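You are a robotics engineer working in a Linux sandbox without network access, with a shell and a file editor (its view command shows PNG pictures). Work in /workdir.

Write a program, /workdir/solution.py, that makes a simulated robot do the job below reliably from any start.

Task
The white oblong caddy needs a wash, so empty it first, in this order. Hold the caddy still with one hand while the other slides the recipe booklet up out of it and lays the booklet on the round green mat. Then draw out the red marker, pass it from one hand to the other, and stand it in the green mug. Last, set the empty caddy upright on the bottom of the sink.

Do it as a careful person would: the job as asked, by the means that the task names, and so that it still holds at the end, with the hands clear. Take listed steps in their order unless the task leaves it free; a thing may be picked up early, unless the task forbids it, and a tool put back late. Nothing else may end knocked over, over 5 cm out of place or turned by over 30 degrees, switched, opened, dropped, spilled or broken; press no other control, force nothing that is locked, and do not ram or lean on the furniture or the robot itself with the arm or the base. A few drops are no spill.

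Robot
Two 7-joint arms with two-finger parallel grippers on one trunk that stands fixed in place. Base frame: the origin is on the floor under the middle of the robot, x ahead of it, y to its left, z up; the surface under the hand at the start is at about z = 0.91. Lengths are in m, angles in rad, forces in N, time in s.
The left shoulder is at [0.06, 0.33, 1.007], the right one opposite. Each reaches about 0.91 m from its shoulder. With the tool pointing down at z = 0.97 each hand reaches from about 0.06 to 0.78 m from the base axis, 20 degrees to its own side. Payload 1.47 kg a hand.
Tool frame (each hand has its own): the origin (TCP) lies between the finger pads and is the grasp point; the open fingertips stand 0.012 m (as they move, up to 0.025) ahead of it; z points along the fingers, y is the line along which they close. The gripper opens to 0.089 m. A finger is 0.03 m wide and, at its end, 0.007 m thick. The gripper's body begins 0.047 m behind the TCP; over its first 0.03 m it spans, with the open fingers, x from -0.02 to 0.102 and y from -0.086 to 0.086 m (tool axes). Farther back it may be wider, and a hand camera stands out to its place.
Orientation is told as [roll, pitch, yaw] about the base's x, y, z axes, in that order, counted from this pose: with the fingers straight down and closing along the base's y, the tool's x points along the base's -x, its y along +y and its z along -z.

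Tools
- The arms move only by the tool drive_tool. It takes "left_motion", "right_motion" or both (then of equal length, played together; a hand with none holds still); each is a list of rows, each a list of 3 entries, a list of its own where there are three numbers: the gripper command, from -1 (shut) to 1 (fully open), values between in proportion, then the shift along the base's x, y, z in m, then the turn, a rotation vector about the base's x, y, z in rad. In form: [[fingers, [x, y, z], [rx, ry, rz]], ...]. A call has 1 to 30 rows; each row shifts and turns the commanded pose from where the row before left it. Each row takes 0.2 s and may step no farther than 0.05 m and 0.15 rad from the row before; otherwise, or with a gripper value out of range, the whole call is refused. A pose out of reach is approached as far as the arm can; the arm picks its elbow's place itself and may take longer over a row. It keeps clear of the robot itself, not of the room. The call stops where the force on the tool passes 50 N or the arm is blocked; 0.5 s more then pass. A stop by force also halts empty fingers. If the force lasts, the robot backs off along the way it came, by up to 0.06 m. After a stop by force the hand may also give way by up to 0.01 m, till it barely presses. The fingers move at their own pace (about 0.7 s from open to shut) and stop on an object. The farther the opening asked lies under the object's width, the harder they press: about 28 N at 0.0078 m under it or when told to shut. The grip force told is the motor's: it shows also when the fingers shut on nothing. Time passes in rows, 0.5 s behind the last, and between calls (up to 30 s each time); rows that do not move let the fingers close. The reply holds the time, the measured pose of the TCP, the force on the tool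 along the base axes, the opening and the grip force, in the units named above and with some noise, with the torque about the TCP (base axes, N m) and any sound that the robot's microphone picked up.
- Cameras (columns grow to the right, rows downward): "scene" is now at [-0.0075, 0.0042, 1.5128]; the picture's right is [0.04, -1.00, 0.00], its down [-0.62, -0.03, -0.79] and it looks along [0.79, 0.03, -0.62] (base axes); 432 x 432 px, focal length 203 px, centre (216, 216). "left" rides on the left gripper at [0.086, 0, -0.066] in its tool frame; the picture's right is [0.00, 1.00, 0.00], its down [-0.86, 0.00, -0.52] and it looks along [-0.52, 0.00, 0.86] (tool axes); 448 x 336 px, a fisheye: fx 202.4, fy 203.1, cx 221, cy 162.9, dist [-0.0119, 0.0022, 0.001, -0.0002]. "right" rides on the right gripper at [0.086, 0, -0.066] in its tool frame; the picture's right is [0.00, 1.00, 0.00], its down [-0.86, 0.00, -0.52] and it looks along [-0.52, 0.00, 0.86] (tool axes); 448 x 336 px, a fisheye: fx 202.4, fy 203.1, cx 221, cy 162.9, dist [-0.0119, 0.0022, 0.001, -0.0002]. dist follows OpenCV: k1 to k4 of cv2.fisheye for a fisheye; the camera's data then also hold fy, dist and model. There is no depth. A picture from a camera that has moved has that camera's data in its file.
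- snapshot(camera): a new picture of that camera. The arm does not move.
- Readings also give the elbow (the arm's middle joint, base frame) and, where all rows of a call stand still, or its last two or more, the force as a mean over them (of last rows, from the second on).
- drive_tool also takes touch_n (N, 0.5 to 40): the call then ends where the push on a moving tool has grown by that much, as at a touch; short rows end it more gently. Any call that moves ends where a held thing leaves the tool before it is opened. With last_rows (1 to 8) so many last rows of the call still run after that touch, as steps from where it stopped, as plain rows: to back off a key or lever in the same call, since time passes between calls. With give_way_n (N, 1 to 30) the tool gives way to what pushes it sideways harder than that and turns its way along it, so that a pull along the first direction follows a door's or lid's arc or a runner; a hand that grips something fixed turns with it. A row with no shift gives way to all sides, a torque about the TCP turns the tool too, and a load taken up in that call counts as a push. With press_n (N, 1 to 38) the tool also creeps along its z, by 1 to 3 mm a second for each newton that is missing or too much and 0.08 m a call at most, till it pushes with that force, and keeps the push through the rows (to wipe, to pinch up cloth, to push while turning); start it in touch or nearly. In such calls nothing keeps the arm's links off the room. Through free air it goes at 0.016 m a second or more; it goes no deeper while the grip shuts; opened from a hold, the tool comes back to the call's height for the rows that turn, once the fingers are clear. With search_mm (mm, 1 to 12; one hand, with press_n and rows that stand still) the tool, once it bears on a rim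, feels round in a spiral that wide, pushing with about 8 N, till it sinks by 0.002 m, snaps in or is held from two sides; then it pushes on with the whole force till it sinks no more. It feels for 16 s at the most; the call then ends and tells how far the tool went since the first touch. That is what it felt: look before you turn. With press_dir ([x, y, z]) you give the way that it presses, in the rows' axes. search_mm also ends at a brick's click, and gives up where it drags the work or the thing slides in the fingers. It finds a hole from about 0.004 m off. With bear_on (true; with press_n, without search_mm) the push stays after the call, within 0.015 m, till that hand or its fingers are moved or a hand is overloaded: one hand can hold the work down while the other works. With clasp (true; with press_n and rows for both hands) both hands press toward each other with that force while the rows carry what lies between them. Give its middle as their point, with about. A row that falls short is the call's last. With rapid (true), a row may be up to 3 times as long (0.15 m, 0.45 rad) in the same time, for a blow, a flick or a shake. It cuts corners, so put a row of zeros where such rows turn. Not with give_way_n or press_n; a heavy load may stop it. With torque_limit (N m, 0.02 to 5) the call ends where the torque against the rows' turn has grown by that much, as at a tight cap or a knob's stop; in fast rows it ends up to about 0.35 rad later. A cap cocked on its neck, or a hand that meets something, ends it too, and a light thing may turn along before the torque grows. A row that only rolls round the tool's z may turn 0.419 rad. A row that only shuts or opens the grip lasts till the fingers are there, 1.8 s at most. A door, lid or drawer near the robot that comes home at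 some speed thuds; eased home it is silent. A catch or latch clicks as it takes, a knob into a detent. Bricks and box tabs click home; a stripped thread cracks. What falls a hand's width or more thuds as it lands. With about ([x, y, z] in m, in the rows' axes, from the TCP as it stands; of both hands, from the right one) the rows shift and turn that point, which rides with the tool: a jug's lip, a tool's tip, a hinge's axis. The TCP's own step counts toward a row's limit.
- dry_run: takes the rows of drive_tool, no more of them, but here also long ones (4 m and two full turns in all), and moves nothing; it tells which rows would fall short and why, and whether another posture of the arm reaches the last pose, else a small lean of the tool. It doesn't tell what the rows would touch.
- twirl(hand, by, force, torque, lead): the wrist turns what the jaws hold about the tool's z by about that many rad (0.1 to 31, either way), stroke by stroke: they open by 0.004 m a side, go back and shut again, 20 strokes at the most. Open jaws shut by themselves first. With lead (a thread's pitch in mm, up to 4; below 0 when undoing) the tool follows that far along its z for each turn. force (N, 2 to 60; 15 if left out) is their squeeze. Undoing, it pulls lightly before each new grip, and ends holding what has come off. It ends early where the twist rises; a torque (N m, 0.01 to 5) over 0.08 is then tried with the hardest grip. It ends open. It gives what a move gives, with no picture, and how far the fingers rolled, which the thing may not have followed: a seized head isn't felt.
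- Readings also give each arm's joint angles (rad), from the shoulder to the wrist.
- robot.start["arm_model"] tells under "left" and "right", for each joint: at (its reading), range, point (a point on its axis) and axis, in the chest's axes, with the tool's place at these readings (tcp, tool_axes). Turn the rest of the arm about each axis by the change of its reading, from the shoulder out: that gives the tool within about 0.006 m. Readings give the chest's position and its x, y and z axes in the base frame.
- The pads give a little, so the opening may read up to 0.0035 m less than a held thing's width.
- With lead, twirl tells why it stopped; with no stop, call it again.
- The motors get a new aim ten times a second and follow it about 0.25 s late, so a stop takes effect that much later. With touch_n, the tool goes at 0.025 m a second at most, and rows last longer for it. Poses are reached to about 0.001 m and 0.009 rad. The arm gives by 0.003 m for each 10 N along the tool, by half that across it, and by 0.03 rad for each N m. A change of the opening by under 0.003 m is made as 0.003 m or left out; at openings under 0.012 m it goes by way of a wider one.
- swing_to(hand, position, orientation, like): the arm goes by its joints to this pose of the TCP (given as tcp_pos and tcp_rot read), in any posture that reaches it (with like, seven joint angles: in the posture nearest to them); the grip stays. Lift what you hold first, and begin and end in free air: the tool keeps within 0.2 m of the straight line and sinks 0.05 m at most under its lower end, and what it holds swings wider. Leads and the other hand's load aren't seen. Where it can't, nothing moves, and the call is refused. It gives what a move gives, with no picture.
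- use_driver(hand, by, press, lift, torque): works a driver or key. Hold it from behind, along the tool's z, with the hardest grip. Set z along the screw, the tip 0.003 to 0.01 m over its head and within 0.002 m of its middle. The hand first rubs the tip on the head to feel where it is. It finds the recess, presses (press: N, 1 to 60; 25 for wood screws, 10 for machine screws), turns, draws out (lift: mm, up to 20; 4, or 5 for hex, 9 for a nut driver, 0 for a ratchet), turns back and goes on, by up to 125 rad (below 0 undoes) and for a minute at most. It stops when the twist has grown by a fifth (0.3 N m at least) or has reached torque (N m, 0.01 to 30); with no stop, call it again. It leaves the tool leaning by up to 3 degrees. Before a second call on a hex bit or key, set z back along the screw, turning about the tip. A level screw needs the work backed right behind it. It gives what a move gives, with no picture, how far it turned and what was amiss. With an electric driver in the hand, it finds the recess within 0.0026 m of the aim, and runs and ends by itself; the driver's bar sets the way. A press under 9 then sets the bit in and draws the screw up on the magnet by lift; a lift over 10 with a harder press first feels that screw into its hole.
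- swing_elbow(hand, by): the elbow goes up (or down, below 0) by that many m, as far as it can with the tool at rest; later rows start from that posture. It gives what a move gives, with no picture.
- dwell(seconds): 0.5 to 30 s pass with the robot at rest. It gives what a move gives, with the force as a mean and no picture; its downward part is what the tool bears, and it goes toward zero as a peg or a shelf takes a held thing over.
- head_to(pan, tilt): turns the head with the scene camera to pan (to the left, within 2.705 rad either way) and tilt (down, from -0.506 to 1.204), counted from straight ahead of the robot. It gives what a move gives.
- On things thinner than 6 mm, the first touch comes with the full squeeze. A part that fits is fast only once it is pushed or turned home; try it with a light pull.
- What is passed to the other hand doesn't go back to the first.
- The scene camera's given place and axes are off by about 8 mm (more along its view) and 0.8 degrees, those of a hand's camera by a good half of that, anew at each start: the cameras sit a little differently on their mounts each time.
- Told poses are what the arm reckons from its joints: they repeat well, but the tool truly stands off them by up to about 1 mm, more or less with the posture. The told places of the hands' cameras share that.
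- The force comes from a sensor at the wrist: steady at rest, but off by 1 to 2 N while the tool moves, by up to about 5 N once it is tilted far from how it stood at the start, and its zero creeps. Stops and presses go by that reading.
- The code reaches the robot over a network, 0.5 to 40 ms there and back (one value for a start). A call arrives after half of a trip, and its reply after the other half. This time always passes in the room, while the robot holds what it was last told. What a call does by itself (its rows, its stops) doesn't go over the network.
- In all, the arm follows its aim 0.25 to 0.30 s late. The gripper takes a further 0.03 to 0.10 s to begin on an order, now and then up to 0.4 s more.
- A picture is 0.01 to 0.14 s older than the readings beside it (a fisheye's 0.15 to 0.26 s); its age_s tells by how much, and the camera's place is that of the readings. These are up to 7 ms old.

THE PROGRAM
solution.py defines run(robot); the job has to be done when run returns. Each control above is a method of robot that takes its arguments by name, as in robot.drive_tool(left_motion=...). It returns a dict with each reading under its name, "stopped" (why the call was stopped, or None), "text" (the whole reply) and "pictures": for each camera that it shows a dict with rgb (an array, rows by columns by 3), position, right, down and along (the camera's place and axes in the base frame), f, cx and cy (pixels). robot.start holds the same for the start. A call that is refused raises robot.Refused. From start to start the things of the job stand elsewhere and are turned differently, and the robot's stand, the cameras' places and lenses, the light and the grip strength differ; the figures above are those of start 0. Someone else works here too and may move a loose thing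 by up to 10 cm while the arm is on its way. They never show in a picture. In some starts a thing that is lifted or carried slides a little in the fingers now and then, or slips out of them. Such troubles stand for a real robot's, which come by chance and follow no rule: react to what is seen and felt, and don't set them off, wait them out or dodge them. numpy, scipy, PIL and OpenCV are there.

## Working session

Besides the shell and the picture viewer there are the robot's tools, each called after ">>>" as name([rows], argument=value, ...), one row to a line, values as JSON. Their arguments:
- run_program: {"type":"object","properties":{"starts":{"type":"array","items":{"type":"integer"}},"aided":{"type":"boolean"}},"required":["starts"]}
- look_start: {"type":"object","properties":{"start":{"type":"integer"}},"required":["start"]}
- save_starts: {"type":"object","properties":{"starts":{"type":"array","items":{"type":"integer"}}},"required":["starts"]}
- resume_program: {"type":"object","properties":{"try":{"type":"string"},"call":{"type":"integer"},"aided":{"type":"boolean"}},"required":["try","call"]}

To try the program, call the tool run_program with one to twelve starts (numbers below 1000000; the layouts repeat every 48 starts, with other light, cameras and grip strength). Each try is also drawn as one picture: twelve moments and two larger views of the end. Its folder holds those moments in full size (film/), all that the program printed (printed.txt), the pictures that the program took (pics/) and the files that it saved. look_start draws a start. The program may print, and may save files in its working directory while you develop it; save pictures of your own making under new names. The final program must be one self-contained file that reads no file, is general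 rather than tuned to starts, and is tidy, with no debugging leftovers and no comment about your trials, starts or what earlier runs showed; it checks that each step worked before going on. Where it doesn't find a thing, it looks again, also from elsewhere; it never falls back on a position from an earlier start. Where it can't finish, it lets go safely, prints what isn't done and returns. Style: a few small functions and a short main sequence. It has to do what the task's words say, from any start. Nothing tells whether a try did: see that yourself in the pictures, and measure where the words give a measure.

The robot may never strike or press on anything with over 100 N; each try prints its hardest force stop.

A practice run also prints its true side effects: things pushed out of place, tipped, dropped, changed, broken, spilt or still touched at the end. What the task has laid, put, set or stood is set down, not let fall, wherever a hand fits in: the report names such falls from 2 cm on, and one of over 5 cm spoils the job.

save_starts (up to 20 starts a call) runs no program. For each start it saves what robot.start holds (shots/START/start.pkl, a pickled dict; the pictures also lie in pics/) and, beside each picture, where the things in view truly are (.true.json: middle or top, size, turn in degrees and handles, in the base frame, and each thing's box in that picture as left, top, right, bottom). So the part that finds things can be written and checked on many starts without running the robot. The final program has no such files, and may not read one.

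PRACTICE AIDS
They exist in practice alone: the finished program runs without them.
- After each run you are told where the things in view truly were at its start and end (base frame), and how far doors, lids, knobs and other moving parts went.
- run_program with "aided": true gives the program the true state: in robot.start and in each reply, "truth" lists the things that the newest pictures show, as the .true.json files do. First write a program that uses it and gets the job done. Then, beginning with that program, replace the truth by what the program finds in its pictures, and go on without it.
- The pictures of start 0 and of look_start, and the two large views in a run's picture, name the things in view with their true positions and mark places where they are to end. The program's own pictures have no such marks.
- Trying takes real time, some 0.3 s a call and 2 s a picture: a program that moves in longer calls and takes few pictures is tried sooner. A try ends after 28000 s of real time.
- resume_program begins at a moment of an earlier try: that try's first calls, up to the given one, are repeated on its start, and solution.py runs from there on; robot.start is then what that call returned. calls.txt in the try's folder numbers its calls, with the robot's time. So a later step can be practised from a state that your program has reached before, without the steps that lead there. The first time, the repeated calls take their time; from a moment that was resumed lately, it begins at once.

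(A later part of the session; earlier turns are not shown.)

>>> run_program(starts=[0], aided=true)

```text
start 0: the program ran to its end; ended at 14 s after 15 calls; force stops 0; side effects: none; picture: runs/005_start0/film.png
truly, at the start (base frame, m): white recipe caddy middle [0.771, -0.155, 0.957], turned -107.0 degrees; recipe booklet middle [0.797, -0.151, 1.017], turned -107.0 degrees; green trivet top [0.562, -0.35, 0.916], turned 90.0 degrees; mug top [0.759, -0.368, 0.917], turned -135.0 degrees; sink bowl inside top [0.602, 0.325, 0.74], turned -90.0 degrees; silicone trivet middle [0.562, -0.35, 0.913], turned 90.0 degrees; marker cap middle [0.74, -0.206, 1.012], turned -107.0 degrees
truly, at the end (base frame, m): white recipe caddy middle [0.771, -0.155, 0.957], turned -107.0 degrees; recipe booklet middle [0.797, -0.151, 1.017], turned -107.0 degrees; green trivet top [0.562, -0.35, 0.916], turned 90.0 degrees; sink bowl inside top [0.602, 0.325, 0.74], turned -90.0 degrees; tap spout middle [0.759, 0.325, 1.182], turned to 0.0 degrees (shut 0.0, open 60.0)
truly, parts that move: tap spout turns from 0 (shut) to 60 (open) degrees: 0 at the start, 0 to 0 on the way, 0 at the end
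[1.0, 0.0, -0.0001], [0.0, 1.0, 0.0001], [0.0001, -0.0001, 1.0]]
head pan, tilt: [0.044, 0.663]
0.3761608600616455 taken ['stopped', 'text', 'taken', 'truth', 'pictures']
time: 3.5
left_tcp_pos: [0.3497, 0.35, 1.2497]
left_tcp_rot: [0.0, 0.0, 0.0]
left_wrist_force: [0.0, -0.2, -0.1]
left_moment: [0.03, 0.01, -0.01]
left_width: 0.0888
left_grip_force: 0.0
left_joint angles: [0.614, -0.487, -0.391, 1.604, -0.197, 1.986, -2.957]
left_elbow: [-0.0059, 0.401, 1.289]
right_tcp_pos: [0.35, -0.3503, 1.2505]
right_tcp_rot: [-0.002, 0.0, 0.0]
right_wrist_force: [0.0, 0.0, 0.1]
right_moment: [-0.01, 0.01, -0.01]
right_width: 0.0888
right_grip_force: 0.0
right_joint angles: [1.122, -0.628, -0.593, 1.58, -0.386, 2.073, -2.71]
right_elbow: [0.027, -0.4659, 1.27]
chest position: [0.0001, -0.0, 1.0068]
chest axes: [[1.0, 0.0, 0.0], [0.0, 1.0, 0.0], [0.0, 0.0, 1.0]]
head pan, tilt: [0.0, 0.602]
--- 7 1.3852002620697021 []
time: 6.3
left_tcp_pos: [0.3497, 0.349, 1.2509]
left_tcp_rot: [0.0, 0.0, 0.0]
left_wrist_force: [0.3, 0.0, -0.4]
left_moment: [0.01, 0.04, -0.01]
left_width: 0.0888
left_grip_force: 0.0
left_joint angles: [0.614, -0.485, -0.391, 1.599, -0.195, 1.99, -2.955]
left_elbow: [-0.005, 0.4001, 1.2889]
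right_tcp_pos: [0.3998, -0.1001, 1.2495]
right_tcp_rot: [-0.002, 0.0, 0.0]
right_wrist_force: [0.2, 0.0, 0.0]
right_moment: [-0.01, 0.03, 0.0]
right_width: 0.0888
right_grip_force: 0.0
right_joint angles: [1.246, -0.044, -0.62, 1.243, -0.03, 1.936, -2.524]
right_elbow: [0.098, -0.312, 1.3022]
left joints allow a turn about the tool's z of: [1.222, -6.283]
right joints allow a turn about the tool's z of: [5.585, -0.524]
chest position: [0.0001, -0.0, 1.0068]
chest axes: [[1.0, 0.0, 0.0], [0.0, 1.0, 0.0], [0.0, 0.0, 1.0]]
head pan, tilt: [0.0, 0.602]
time: 13.8
left_tcp_pos: [0.3497, 0.349, 1.2508]
left_tcp_rot: [0.0, 0.0, 0.0]
left_wrist_force: [0.1, 0.2, -0.1]
left_moment: [-0.03, 0.01, -0.01]
left_width: 0.0888
left_grip_force: 0.1
left_joint angles: [0.614, -0.485, -0.391, 1.599, -0.195, 1.99, -2.957]
left_elbow: [-0.005, 0.4001, 1.2889]
right_tcp_pos: [0.3999, -0.0494, 1.2497]
right_tcp_rot: [1.569, -0.003, -0.002]
right_wrist_force: [0.0, -0.3, 0.2]
right_moment: [0.04, -0.01, 0.06]
right_width: 0.0888
right_grip_force: 0.1
right_joint angles: [0.389, -0.466, -0.197, 2.311, 1.545, 1.34, 2.85]
right_elbow: [-0.0159, -0.3721, 1.2919]
chest position: [0.0001, -0.0, 1.0068]
chest axes: [[1.0, 0.0, 0.0], [0.0, 1.0, 0.0], [0.0, 0.0, 1.0]]
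head pan, tilt: [0.0, 0.602]
```

```bash
cd /workdir; ls -R runs/005_start0; cat runs/005_start0/calls.txt | cut -c1-200; head -c 5000 runs/005_start0/printed.txt
```

```text
runs/005_start0:
calls.txt
film
film.png
pics
printed.txt
solution.py

runs/005_start0/film:
00_0s.png
01_2s.png
02_2s.png
03_4s.png
04_4s.png
05_6s.png
06_6s.png
07_14s.png
08_14s.png
09_14s.png
10_14s.png
11_14s.png

runs/005_start0/pics:
000_left.json
000_left.png
000_right.json
000_right.png
000_scene.json
000_scene.png
009_scene.json
009_scene.png
011_scene.json
011_scene.png
013_scene.json
013_scene.png
016_scene.json
016_scene.png
1 0.1 s dry_run
2 0.1 s dry_run
3 0.1 s dry_run
4 0.1 s dry_run
5 0.1 s dry_run
6 0.1 s dry_run
7 0.1 s dry_run
8 2.5 s drive_tool
9 2.5 s snapshot
10 3.5 s head_to
11 3.5 s snapshot
12 6.3 s drive_tool
13 6.3 s snapshot
14 13.8 s swing_to
15 13.8 s snapshot
['Refused', 'start']
{'stopped': None, 'text': 'left hand would fall short: row 1, 2 (row 1: the arm is stretched; short by 0.048 m and 0.0 rad; no clear posture reaches the last pose from here)', 'left hand would fall short': 'row 1, 2 (row 1: the arm is stretched; short by 0.048 m and 0.0 rad; no clear posture reaches the last pose from here)', 'truth': [{'name': 'white recipe caddy', 'centre': [0.771, -0.155, 0.957], 'size': [0.165, 0.058, 0.094], 'yaw': -107.0, 'tilt': 0, 'foot_top_z': [0.91, 1.004]}, {'name': 'recipe booklet', 'centre': [0.797, -0.151, 1.017], 'size': [0.105, 0.006, 0.205], 'yaw': -107.0, 'tilt': 11, 'foot_top_z': [0.916, 1.118]}, {'name': 'green trivet', 'top': [0.562, -0.35, 0.916], 'size': [0.13, 0.13], 'yaw': 90.0}, {'name': 'mug', 'top': [0.759, -0.368, 0.917], 'size': [0.051, 0.051], 'yaw': -135.0}, {'name': 'sink bowl inside', 'top': [0.602, 0.325, 0.74], 'size': [0.436, 0.346], 'yaw':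 -90.0}, {'name': 'silicone trivet', 'centre': [0.562, -0.35, 0.913], 'size': [0.179, 0.179, 0.006], 'yaw': 90.0, 'tilt': 0, 'foot_top_z': [0.91, 0.916]}, {'name': 'marker cap', 'centre': [0.74, -0.206, 1.012], 'size': [0.015, 0.015, 0.049], 'yaw': -107.0, 'tilt': 32, 'foot_top_z': [0.987, 1.036]}], 'pictures': {}}
{'stopped': None, 'text': 'every row is in reach', 'every row is in reach': '', 'truth': [{'name': 'white recipe caddy', 'centre': [0.771, -0.155, 0.957], 'size': [0.165, 0.058, 0.094], 'yaw': -107.0, 'tilt': 0, 'foot_top_z': [0.91, 1.004]}, {'name': 'recipe booklet', 'centre': [0.797, -0.151, 1.017], 'size': [0.105, 0.006, 0.205], 'yaw': -107.0, 'tilt': 11, 'foot_top_z': [0.916, 1.118]}, {'name': 'green trivet', 'top': [0.562, -0.35, 0.916], 'size': [0.13, 0.13], 'yaw': 90.0}, {'name': 'mug', 'top': [0.759, -0.368, 0.917], 'size': [0.051, 0.051], 'yaw': -135.0}, {'name': 'sink bowl inside', 'top': [0.602, 0.325, 0.74], 'size': [0.436, 0.346], 'yaw': -90.0}, {'name': 'silicone trivet', 'centre': [0.562, -0.35, 0.913], 'size': [0.179, 0.179, 0.006], 'yaw': 90.0, 'tilt': 0, 'foot_top_z': [0.91, 0.916]}, {'name': 'marker cap', 'centre': [0.74, -0.206, 1.012], 'size': [0.015, 0.015, 0.049], 'yaw': -107.0, 'tilt': 32, 'foot_top_z': [0.987, 1.036]}], 'pictures': {}}
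{'stopped': None, 'text': 'every row is in reach', 'every row is in reach': '', 'truth': [{'name': 'white recipe caddy', 'centre': [0.771, -0.155, 0.957], 'size': [0.165, 0.058, 0.094], 'yaw': -107.0, 'tilt': 0, 'foot_top_z': [0.91, 1.004]}, {'name': 'recipe booklet', 'centre': [0.797, -0.151, 1.017], 'size': [0.105, 0.006, 0.205], 'yaw': -107.0, 'tilt': 11, 'foot_top_z': [0.916, 1.118]}, {'name': 'green trivet', 'top': [0.562, -0.35, 0.916], 'size': [0.13, 0.13], 'yaw': 90.0}, {'name': 'mug', 'top': [0.759, -0.368, 0.917], 'size': [0.051, 0.051], 'yaw': -135.0}, {'name': 'sink bowl inside', 'top': [0.602, 0.325, 0.74], 'size': [0.436, 0.346], 'yaw': -90.0}, {'name': 'silicone trivet', 'centre': [0.562, -0.35, 0.913], 'size': [0.179, 0.179, 0.006], 'yaw': 90.0, 'tilt': 0, 'foot_top_z': [0.91, 0.916]}, {'name': 'marker cap', 'centre': [0.74, -0.206, 1.012], 'size': [0.015, 0.015, 0.049], 'yaw': -107.0, 'tilt': 32, 'foot_top_z': [0.987, 1.036]}], 'pictures': {}}
{'stopped': None, 'text': 'left hand would fall short: row 2, 3 (row 2: joint 1, 7 at its end (1 is at the shoulder); short by 0.002 m and 1.204 rad; another posture of the arm reaches the last pose)', 'left hand would fall short': 'row 2, 3 (row 2: joint 1, 7 at its end (1 is at the shoulder); short by 0.002 m and 1.204 rad; another posture of the arm reaches the last pose)', 'truth': [{'name': 'white recipe caddy', 'centre': [0.771, -0.155, 0.957], 'size': [0.165, 0.058, 0.094], 'yaw': -107.0, 'tilt': 0, 'foot_top_z': [0.91, 1.004]}, {'name': 'recipe booklet', 'centre': [0.797, -0.151, 1.017], 'size': [0.105, 0.006, 0.205], 'yaw': -107.0, 'tilt': 11, 'foot_top_z': [0.916, 1.118]}, {'name': 'green trivet', 'top': [0.562, -0.35, 0.916], 'size': [0.13, 0.13], 'yaw': 90.0}, {'name': 'mug', 'top': [0.759, -0.368, 0.917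], 'size': [0.051, 0.051], 'yaw': -135.0}, {'name': 'sink bowl inside', 'top': [0.602, 0.325, 0.74], 'size': [0.436, 0.346], 'yaw': -90.0}, {'name': 'silicone trivet', 'centre': [0.562, -0.35, 0.913], 'size': [0.179, 0.179, 0.006], 'yaw': 90.0, 'tilt': 0, 'foot_top_z': [0.91, 0.916]}, {'name': 'marker cap', 'centre': [0.74, -0.206, 1.012], 'size': [0.015, 0.015, 0.049], 'yaw': -107.0, 'tilt': 32, 'foot_top_z': [0.987, 1.036]}], 'pictures': {}}
{'stopped': None, 'text': 'left hand would fall short: row 1 (row 1: the arm would meet the other arm; short by 0.159 m and 0.0 rad; no clear posture reaches the last pose from here)', 'left hand would fall short': 'row 1 (row 1: the arm would meet the other arm; short by 0.159 m and 0.0 rad; no clear posture reaches the last pose from here)', 'truth': [{'name': 'white recipe caddy', 'centre': [0.771, -0.155, 0.957], 'size': [0.165, 0.058, 0.094], 'yaw': -107.0, 'tilt': 0, 'foot_top_z': [0.91, 1.004]}, {'name': 'recipe bookle
```

View /workdir/runs/005_start0/film.png

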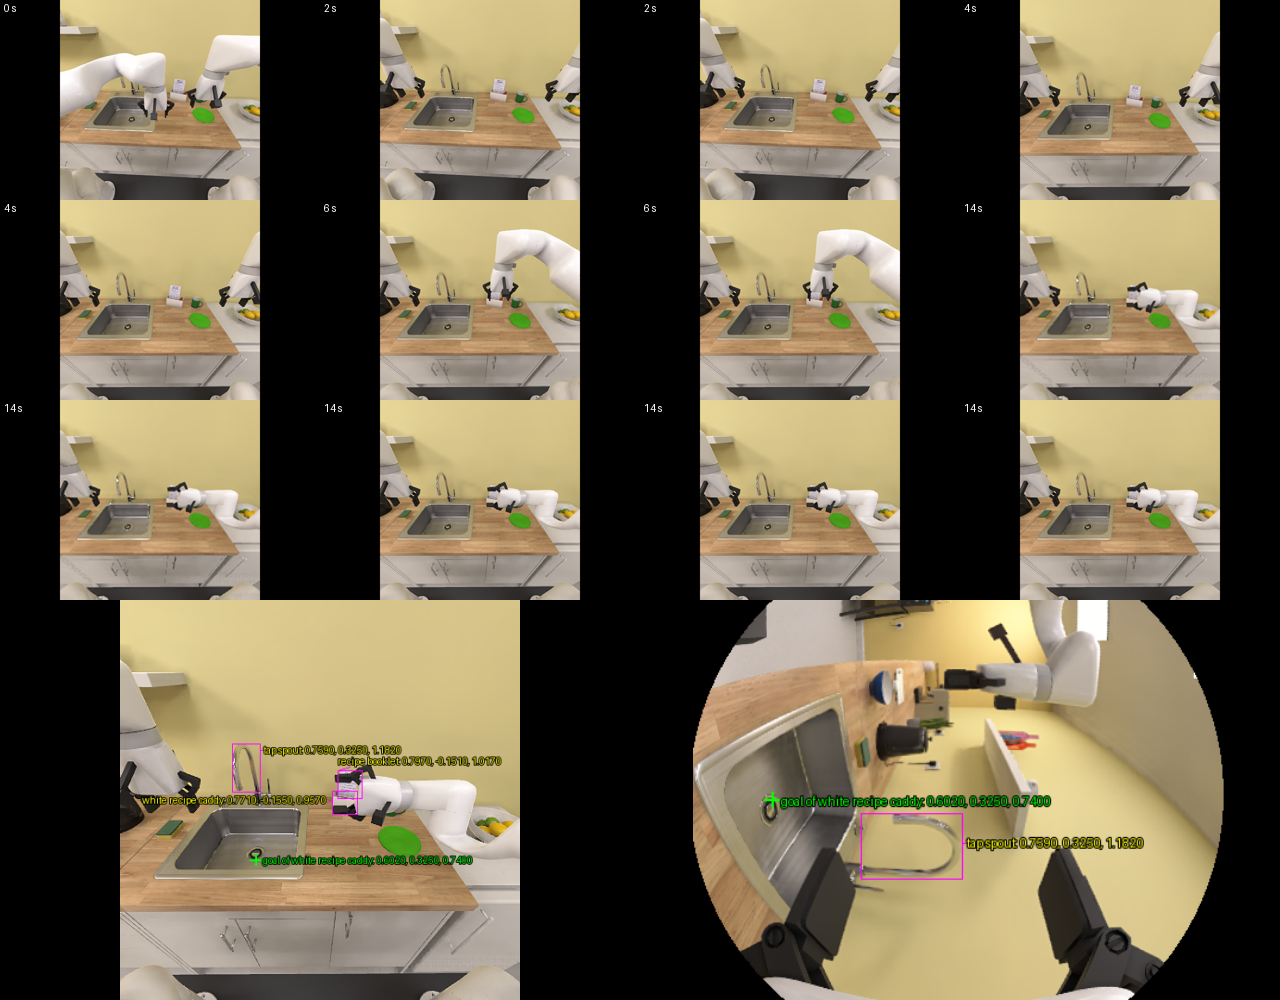

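```bash
cd /workdir; cat > solution.py <<'E'
import numpy as np, time, pickle
from scipy.spatial.transform import Rotation as Rot
R0=np.diag([-1.,1,-1])
def rot(r,h): return Rot.from_euler('xyz',r[h+'_tcp_rot']).as_matrix()@R0
def eul(R): return Rot.from_matrix(R@R0.T).as_euler('xyz').tolist()
class S: log=[]
def go(robot,tg,grip):
    r=S.r; rows={}; n=1
    for h,(p,R) in tg.items():
        dp=np.array(p)-r[h+'_tcp_pos']; dr=Rot.from_matrix(R@rot(r,h).T).as_rotvec(); rows[h]=(dp,dr)
        n=max(n,int(np.ceil(max(np.linalg.norm(dp)/0.04,np.linalg.norm(dr)/0.13))))
    S.r=robot.drive_tool(**{h+'_motion':[[grip[h],(dp/n).tolist(),(dr/n).tolist()]]*n for h,(dp,dr) in rows.items()})
    print(S.r['time'],S.r['stopped'],[(S.r[h+'_tcp_pos'],S.r[h+'_joint angles'],S.r[h+'_width']) for h in tg])
def fr(z,x):
    z=np.array(z,float);z/=np.linalg.norm(z);x=np.array(x,float);x-=z*(x@z);x/=np.linalg.norm(x);return np.c_[x,np.cross(z,x),z]
def snap(robot,c):
    p=robot.snapshot(camera=c)['pictures'][c]; S.log.append((c,p,{k:v for k,v in S.r.items() if k!='pictures'}))
def Rz(a): return Rot.from_euler('z',a,degrees=True).as_matrix()
def run(robot):
    S.r=robot.start
    go(robot,{'left':([0.40,0.2,1.17],R0),'right':([0.35,-0.35,1.25],R0)},dict(left=1,right=1))
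    Rr=fr([0,0.86,0.52],[0,0,1])
    Rr=Rot.from_euler('z',0).as_matrix()@fr([0.52,0.86,0],[1,0,0])
    Rr=fr([-0.52,0.86,0],[-1,0,0])
    S.r=robot.swing_to(hand='right',position=[0.45,-0.05,1.25],orientation=eul(Rr)); print(S.r['text'])
    for yaw in (0,-90):
        for g in (1,0.3,-0.7,-1):
            go(robot,{'left':([0.40,0.2,1.17],Rz(yaw)@R0)},dict(left=g))
            go(robot,{'left':([0.40,0.2,1.17],Rz(yaw)@R0)},dict(left=g))
            snap(robot,'right')
            if yaw==0: snap(robot,'left')
        snap(robot,'scene')
    pickle.dump(S.log,open('log.pkl','wb'))
E
```

```text
(no output)
```

>>> run_program(starts=[0])

```text
start 0: the program ran to its end; ended at 24 s after 32 calls; force stops 0; side effects: none; picture: runs/006_start0/film.png
truly, at the start (base frame, m): white recipe caddy middle [0.771, -0.155, 0.957], turned -107.0 degrees; recipe booklet middle [0.797, -0.151, 1.017], turned -107.0 degrees; green trivet top [0.562, -0.35, 0.916], turned 90.0 degrees; mug top [0.759, -0.368, 0.917], turned -135.0 degrees; sink bowl inside top [0.602, 0.325, 0.74], turned -90.0 degrees; silicone trivet middle [0.562, -0.35, 0.913], turned 90.0 degrees; marker cap middle [0.74, -0.206, 1.012], turned -107.0 degrees
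truly, at the end (base frame, m): white recipe caddy middle [0.771, -0.155, 0.957], turned -107.0 degrees; recipe booklet middle [0.797, -0.151, 1.017], turned -107.0 degrees; green trivet top [0.562, -0.35, 0.916], turned 90.0 degrees; mug top [0.759, -0.368, 0.917], turned -135.0 degrees; sink bowl inside top [0.602, 0.325, 0.74], turned -90.0 degrees; tap spout middle [0.759, 0.325, 1.182], turned to 0.0 degrees (shut 0.0, open 60.0); marker cap middle [0.74, -0.206, 1.012], turned -107.0 degrees
truly, parts that move: tap spout turns from 0 (shut) to 60 (open) degrees: 0 at the start, 0 to 0 on the way, 0 at the end
one [([0.3998, 0.2008, 1.1702], [0.621, -0.333, -0.195, 1.784, -0.063, 1.686, -2.712], 0.0888), ([0.3501, -0.3501, 1.2503], [1.122, -0.628, -0.593, 1.58, -0.386, 2.072, -2.71], 0.0888)]
time: 8.7
left_tcp_pos: [0.3996, 0.2, 1.1701]
left_tcp_rot: [0.0, 0.0, 0.0]
left_wrist_force: [0.1, -0.2, -0.4]
left_moment: [0.03, 0.02, 0.0]
left_width: 0.0888
left_grip_force: 0.0
left_joint angles: [0.621, -0.333, -0.194, 1.784, -0.063, 1.686, -2.71]
left_elbow: [0.027, 0.3661, 1.3009]
right_tcp_pos: [0.4505, -0.0501, 1.2502]
right_tcp_rot: [1.569, 0.0, 0.546]
right_wrist_force: [0.2, -0.4, 0.4]
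right_moment: [0.02, -0.07, 0.03]
right_width: 0.0888
right_grip_force: 0.0
right_joint angles: [0.243, 0.192, -0.199, 1.641, 1.468, 2.061, 2.847]
right_elbow: [0.166, -0.315, 1.2851]
chest position: [0.0001, -0.0, 1.0068]
chest axes: [[1.0, 0.0, 0.0], [0.0, 1.0, 0.0], [0.0, 0.0, 1.0]]
head pan, tilt: [0.044, 0.663]
9.4 None [([0.4003, 0.1999, 1.17], [0.621, -0.332, -0.194, 1.78, -0.063, 1.686, -2.712], 0.0888)]
10.2 None [([0.3996, 0.1999, 1.1704], [0.621, -0.333, -0.194, 1.784, -0.063, 1.686, -2.71], 0.0888)]
11.4 None [([0.4006, 0.2001, 1.1691], [0.621, -0.332, -0.194, 1.785, -0.063, 1.682, -2.712], 0.0579)]
12.1 None [([0.3996, 0.2, 1.1701], [0.621, -0.333, -0.194, 1.784, -0.063, 1.686, -2.71], 0.0579)]
13.3 None [([0.4005, 0.2001, 1.1702], [0.621, -0.332, -0.194, 1.78, -0.063, 1.686, -2.712], 0.0136)]
14.1 None [([0.3993, 0.1999, 1.1704], [0.621, -0.333, -0.194, 1.784, -0.065, 1.686, -2.71], 0.0136)]
15.0 None [([0.4006, 0.2001, 1.1701], [0.621, -0.332, -0.194, 1.78, -0.063, 1.686, -2.712], 0.0)]
15.8 None [([0.3996, 0.2001, 1.1694], [0.621, -0.335, -0.194, 1.787, -0.065, 1.682, -2.71], 0.0)]
19.1 None [([0.3997, 0.1993, 1.1685], [2.852, -1.449, -0.391, 1.597, -1.203, 2.726, -3.058], 0.0888)]
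19.9 None [([0.3996, 0.2004, 1.1694], [2.85, -1.445, -0.389, 1.593, -1.201, 2.726, -3.06], 0.0888)]
20.6 None [([0.3996, 0.2004, 1.1694], [2.85, -1.445, -0.389, 1.593, -1.201, 2.726, -3.06], 0.0579)]
21.4 None [([0.3996, 0.2004, 1.1694], [2.85, -1.445, -0.389, 1.593, -1.201, 2.726, -3.06], 0.0579)]
22.1 None [([0.3996, 0.2004, 1.1694], [2.85, -1.445, -0.389, 1.593, -1.201, 2.726, -3.06], 0.0128)]
22.9 None [([0.3996, 0.2004, 1.1694], [2.85, -1.445, -0.389, 1.593, -1.201, 2.726, -3.06], 0.0128)]
23.6 None [([0.3996, 0.2004, 1.1694], [2.85, -1.445, -0.389, 1.593, -1.201, 2.726, -3.06], 0.0)]
24.4 None [([0.3996, 0.2004, 1.1694], [2.85, -1.445, -0.389, 1.593, -1.201, 2.726, -3.06], 0.0)]
```

```bash
cd /workdir; ls runs/006_start0; cat > dev.py <<'E'
import numpy as np, cv2, pickle
from scipy.spatial.transform import Rotation as Rot
np.set_printoptions(precision=4,suppress=True,linewidth=170)
R0=np.diag([-1.,1,-1])
def rot(r,h): return Rot.from_euler('xyz',r[h+'_tcp_rot']).as_matrix()@R0
def project(p,X):
    d=(np.asarray(X,float)-p['position'])@np.array([p['right'],p['down'],p['along']]).T
    if 'dist' not in p: return np.stack([p['cx']+p['f']*d[...,0]/d[...,2],p['cy']+p['f']*d[...,1]/d[...,2]],-1)
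    r=np.hypot(d[...,0],d[...,1])+1e-12; th=np.arctan2(r,d[...,2]); k=p['dist']
    s=th*(1+k[0]*th**2+k[1]*th**4+k[2]*th**6+k[3]*th**8)/r
    return np.stack([p['cx']+p['f']*s*d[...,0],p['cy']+p['fy']*s*d[...,1]],-1)
def ortho(p,o,ex,ey,xr,yr,res=0.0005,grid=0.02):
    xs=np.arange(xr[0],xr[1],res);ys=np.arange(yr[0],yr[1],res)
    X=np.array(o)+xs[None,:,None]*np.array(ex)+ys[:,None,None]*np.array(ey)
    uv=project(p,X).astype(np.float32)
    im=cv2.remap(np.ascontiguousarray(p['rgb']),uv[...,0],uv[...,1],cv2.INTER_CUBIC)
    if grid:
        ov=im.copy()
        for k in range(int(np.ceil(xr[0]/grid)),int(xr[1]/grid)+1):
            c=int(round((k*grid-xr[0])/res)); cv2.line(ov,(c,0),(c,len(ys)),(255,0,0) if k==0 else (0,120,255),1); cv2.putText(im,f'{k*grid*100:.0f}',(c+1,10),0,0.35,(255,0,0)); cv2.putText(ov,f'{k*grid*100:.0f}',(c+1,10),0,0.35,(255,0,0))
        for k in range(int(np.ceil(yr[0]/grid)),int(yr[1]/grid)+1):
            c=int(round((k*grid-yr[0])/res)); cv2.line(ov,(0,c),(len(xs),c),(255,0,0) if k==0 else (0,120,255),1); cv2.putText(im,f'{k*grid*100:.0f}',(1,c-1),0,0.35,(255,0,0)); cv2.putText(ov,f'{k*grid*100:.0f}',(1,c-1),0,0.35,(255,0,0))
        im=cv2.addWeighted(im,0.6,ov,0.4,0)
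    return im
def mont(ims,nc,path):
    h=max(i.shape[0] for i in ims);w=max(i.shape[1] for i in ims)
    M=np.zeros((h*((len(ims)+nc-1)//nc),w*nc,3),np.uint8)
    for k,i in enumerate(ims): M[(k//nc)*h:(k//nc)*h+i.shape[0],(k%nc)*w:(k%nc)*w+i.shape[1]]=i
    cv2.imwrite(path,M[...,::-1])
E
python3 - <<'E'
from dev import *
L=pickle.load(open('runs/006_start0/log.pkl','rb'))
ims=[]
R_=[l for l in L if l[0]=='right']
for i in (0,3,4,5,6):
    c,p,r=R_[i];R=rot(r,'left')
    ims.append(ortho(p,r['left_tcp_pos'],R[:,0] if i<4 else R[:,1],R[:,2],(-0.09,0.15) if i<4 else (-0.12,0.12),(-0.33,0.05),0.00065))
    print(p['position'])
mont(ims,5,'v/a.png')
E
```

```text
calls.txt
film
film.png
log.pkl
pics
printed.txt
solution.py
[ 0.4102 -0.1513  1.2504]
[ 0.4102 -0.1513  1.2504]
[ 0.4102 -0.1512  1.2504]
[ 0.4102 -0.1512  1.2504]
[ 0.4102 -0.1512  1.2504]
```

View /workdir/v/a.png

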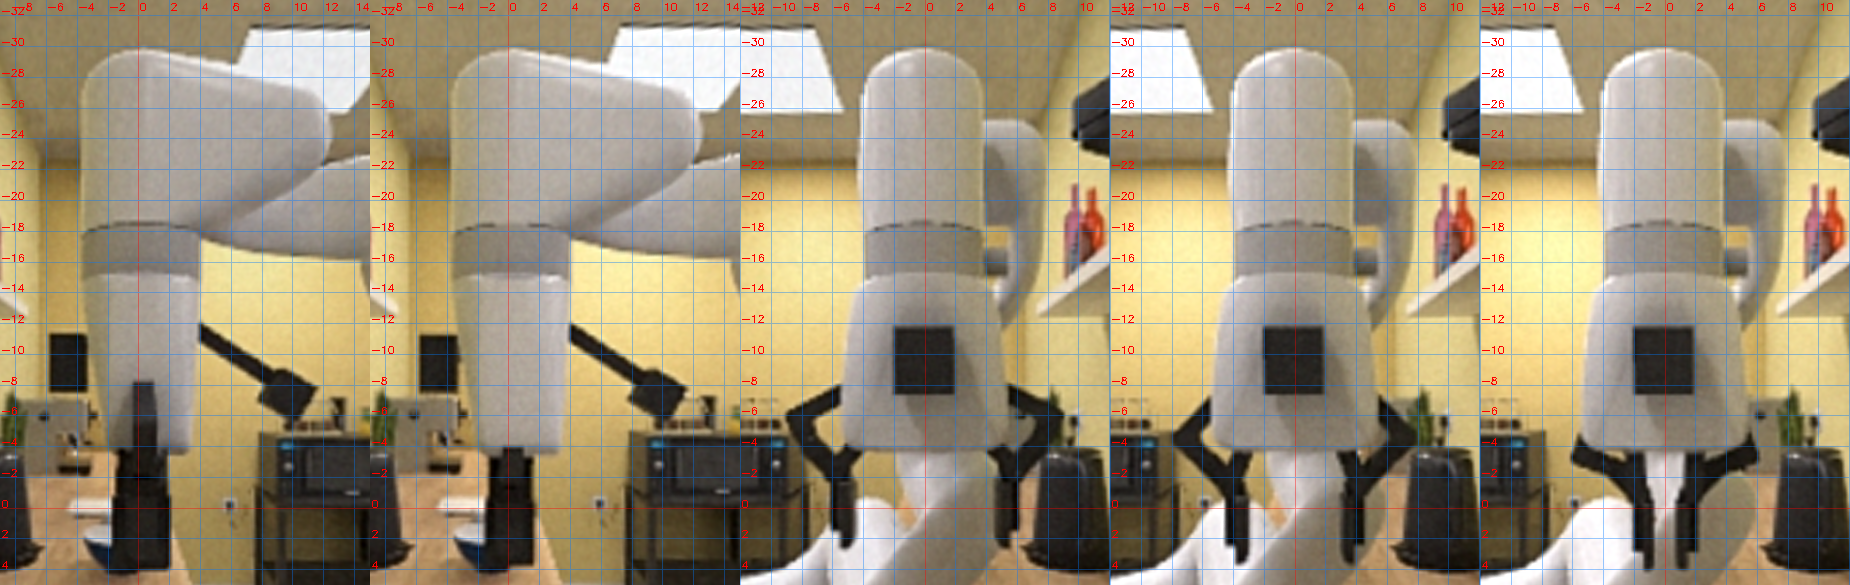

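```bash
cd /workdir; cat > kin1.py <<'E'
from dev import *
d=pickle.load(open('shots/0/start.pkl','rb'))
def fk(m,q):
    R=np.eye(3);t=np.zeros(3);P=[];A=[]
    for p,a,q0,qi in zip(m['point'],m['axis'],m['at'],q):
        p=np.array(p);a=np.array(a);a/=np.linalg.norm(a)
        P.append(R@p+t);A.append(R@a)
        Ri=Rot.from_rotvec(a*(qi-q0)).as_matrix()
        t=R@(p-Ri@p)+t;R=R@Ri
    z=np.array([0,0,1.0068])
    return np.array(P)+z,np.array(A),R@m['tcp']+t+z,R@np.array(m['tool_axes']).T
def track(m,q,p1,R1,n=40):
    q=np.array(q,float);_,_,p0,Ra=fk(m,q);w=Rot.from_matrix(R1@Ra.T).as_rotvec()
    for k in range(1,n+1):
        pt=p0+(p1-p0)*k/n;Rt=Rot.from_rotvec(w*k/n).as_matrix()@Ra
        for it in range(3):
            P,A,p,R=fk(m,q);J=np.vstack([np.cross(A,p-P).T,A.T])
            q+=np.linalg.pinv(J)@np.r_[pt-p,Rot.from_matrix(Rt@R.T).as_rotvec()]
    return q
if __name__=='__main__':
  m=d['arm_model']
  print(track(m['left'],m['left']['at'],np.array([.35,.35,1.25]),R0),[0.614, -0.487, -0.391, 1.604, -0.197, 1.986, -2.957])
  print(track(m['left'],m['left']['at'],np.array([.4,.2,1.17]),R0),[0.621, -0.333, -0.195, 1.784, -0.063, 1.686, -2.712])
  print(track(m['right'],m['right']['at'],np.array([.35,-.35,1.25]),R0),[1.122, -0.628, -0.593, 1.58, -0.386, 2.073, -2.71])
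  print(track(m['right'],[1.122, -0.628, -0.593, 1.58, -0.386, 2.073, -2.71],np.array([.4,-.1,1.25]),R0),[1.246, -0.044, -0.62, 1.243, -0.03, 1.936, -2.524])
E
python3 kin1.py
```

```text
[ 0.6131 -0.4851 -0.3915  1.6    -0.1958  1.9878 -2.9589] [0.614, -0.487, -0.391, 1.604, -0.197, 1.986, -2.957]
[ 0.6262 -0.3324 -0.1976  1.7815 -0.0645  1.6862 -2.71  ] [0.621, -0.333, -0.195, 1.784, -0.063, 1.686, -2.712]
[ 1.1417 -0.636  -0.5989  1.5785 -0.3927  2.0765 -2.7002] [1.122, -0.628, -0.593, 1.58, -0.386, 2.073, -2.71]
[ 1.2525 -0.0417 -0.6271  1.2365 -0.0261  1.9389 -2.5253] [1.246, -0.044, -0.62, 1.243, -0.03, 1.936, -2.524]
```

```bash
cd /workdir; python3 - <<'E'
from dev import *
ALL=pickle.load(open('all.pkl','rb'))
D={s:pickle.load(open(f'shots/{s}/start.pkl','rb')) for s in range(48)}
def med(o,ex,ey,xr,yr,res,cams,grid):
    ims=[]
    for s in range(48):
        sk=np.array(ALL[s]['sink bowl inside_goal']['top']);sk[2]=0
        for c in cams:
            ims.append(ortho(D[s]['pictures'][c],sk+o,ex,ey,xr,yr,res,grid))
    A=np.array(ims).astype(np.float32); A[A.sum(-1)<110]=np.nan
    return np.nan_to_num(np.nanmedian(A,0)).astype(np.uint8)
import warnings;warnings.simplefilter('ignore')
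a=med(np.array([0,0,0.912]),[0,-1,0],[-1,0,0],(-0.6,1.4),(-0.45,0.5),0.002,['scene'],0.1)
b=med(np.array([0,0,0.912]),[0,-1,0],[-1,0,0],(-0.35,0.35),(-0.35,0.35),0.001,['left'],0.05)
c=med(np.array([0,0,0.74]),[0,-1,0],[-1,0,0],(-0.35,0.35),(-0.35,0.35),0.001,['left'],0.05)
M=np.zeros((1180,1400,3),np.uint8);M[:a.shape[0],:a.shape[1]]=a;M[480:480+b.shape[0],:700]=b[:,:700];M[480:480+c.shape[0],700:]=c[:,:700]
cv2.imwrite('v/a.png',M[...,::-1])
import json
p=json.load(open('runs/005_start0/pics/000_right.json'))
E
```

```text
(no output)
```

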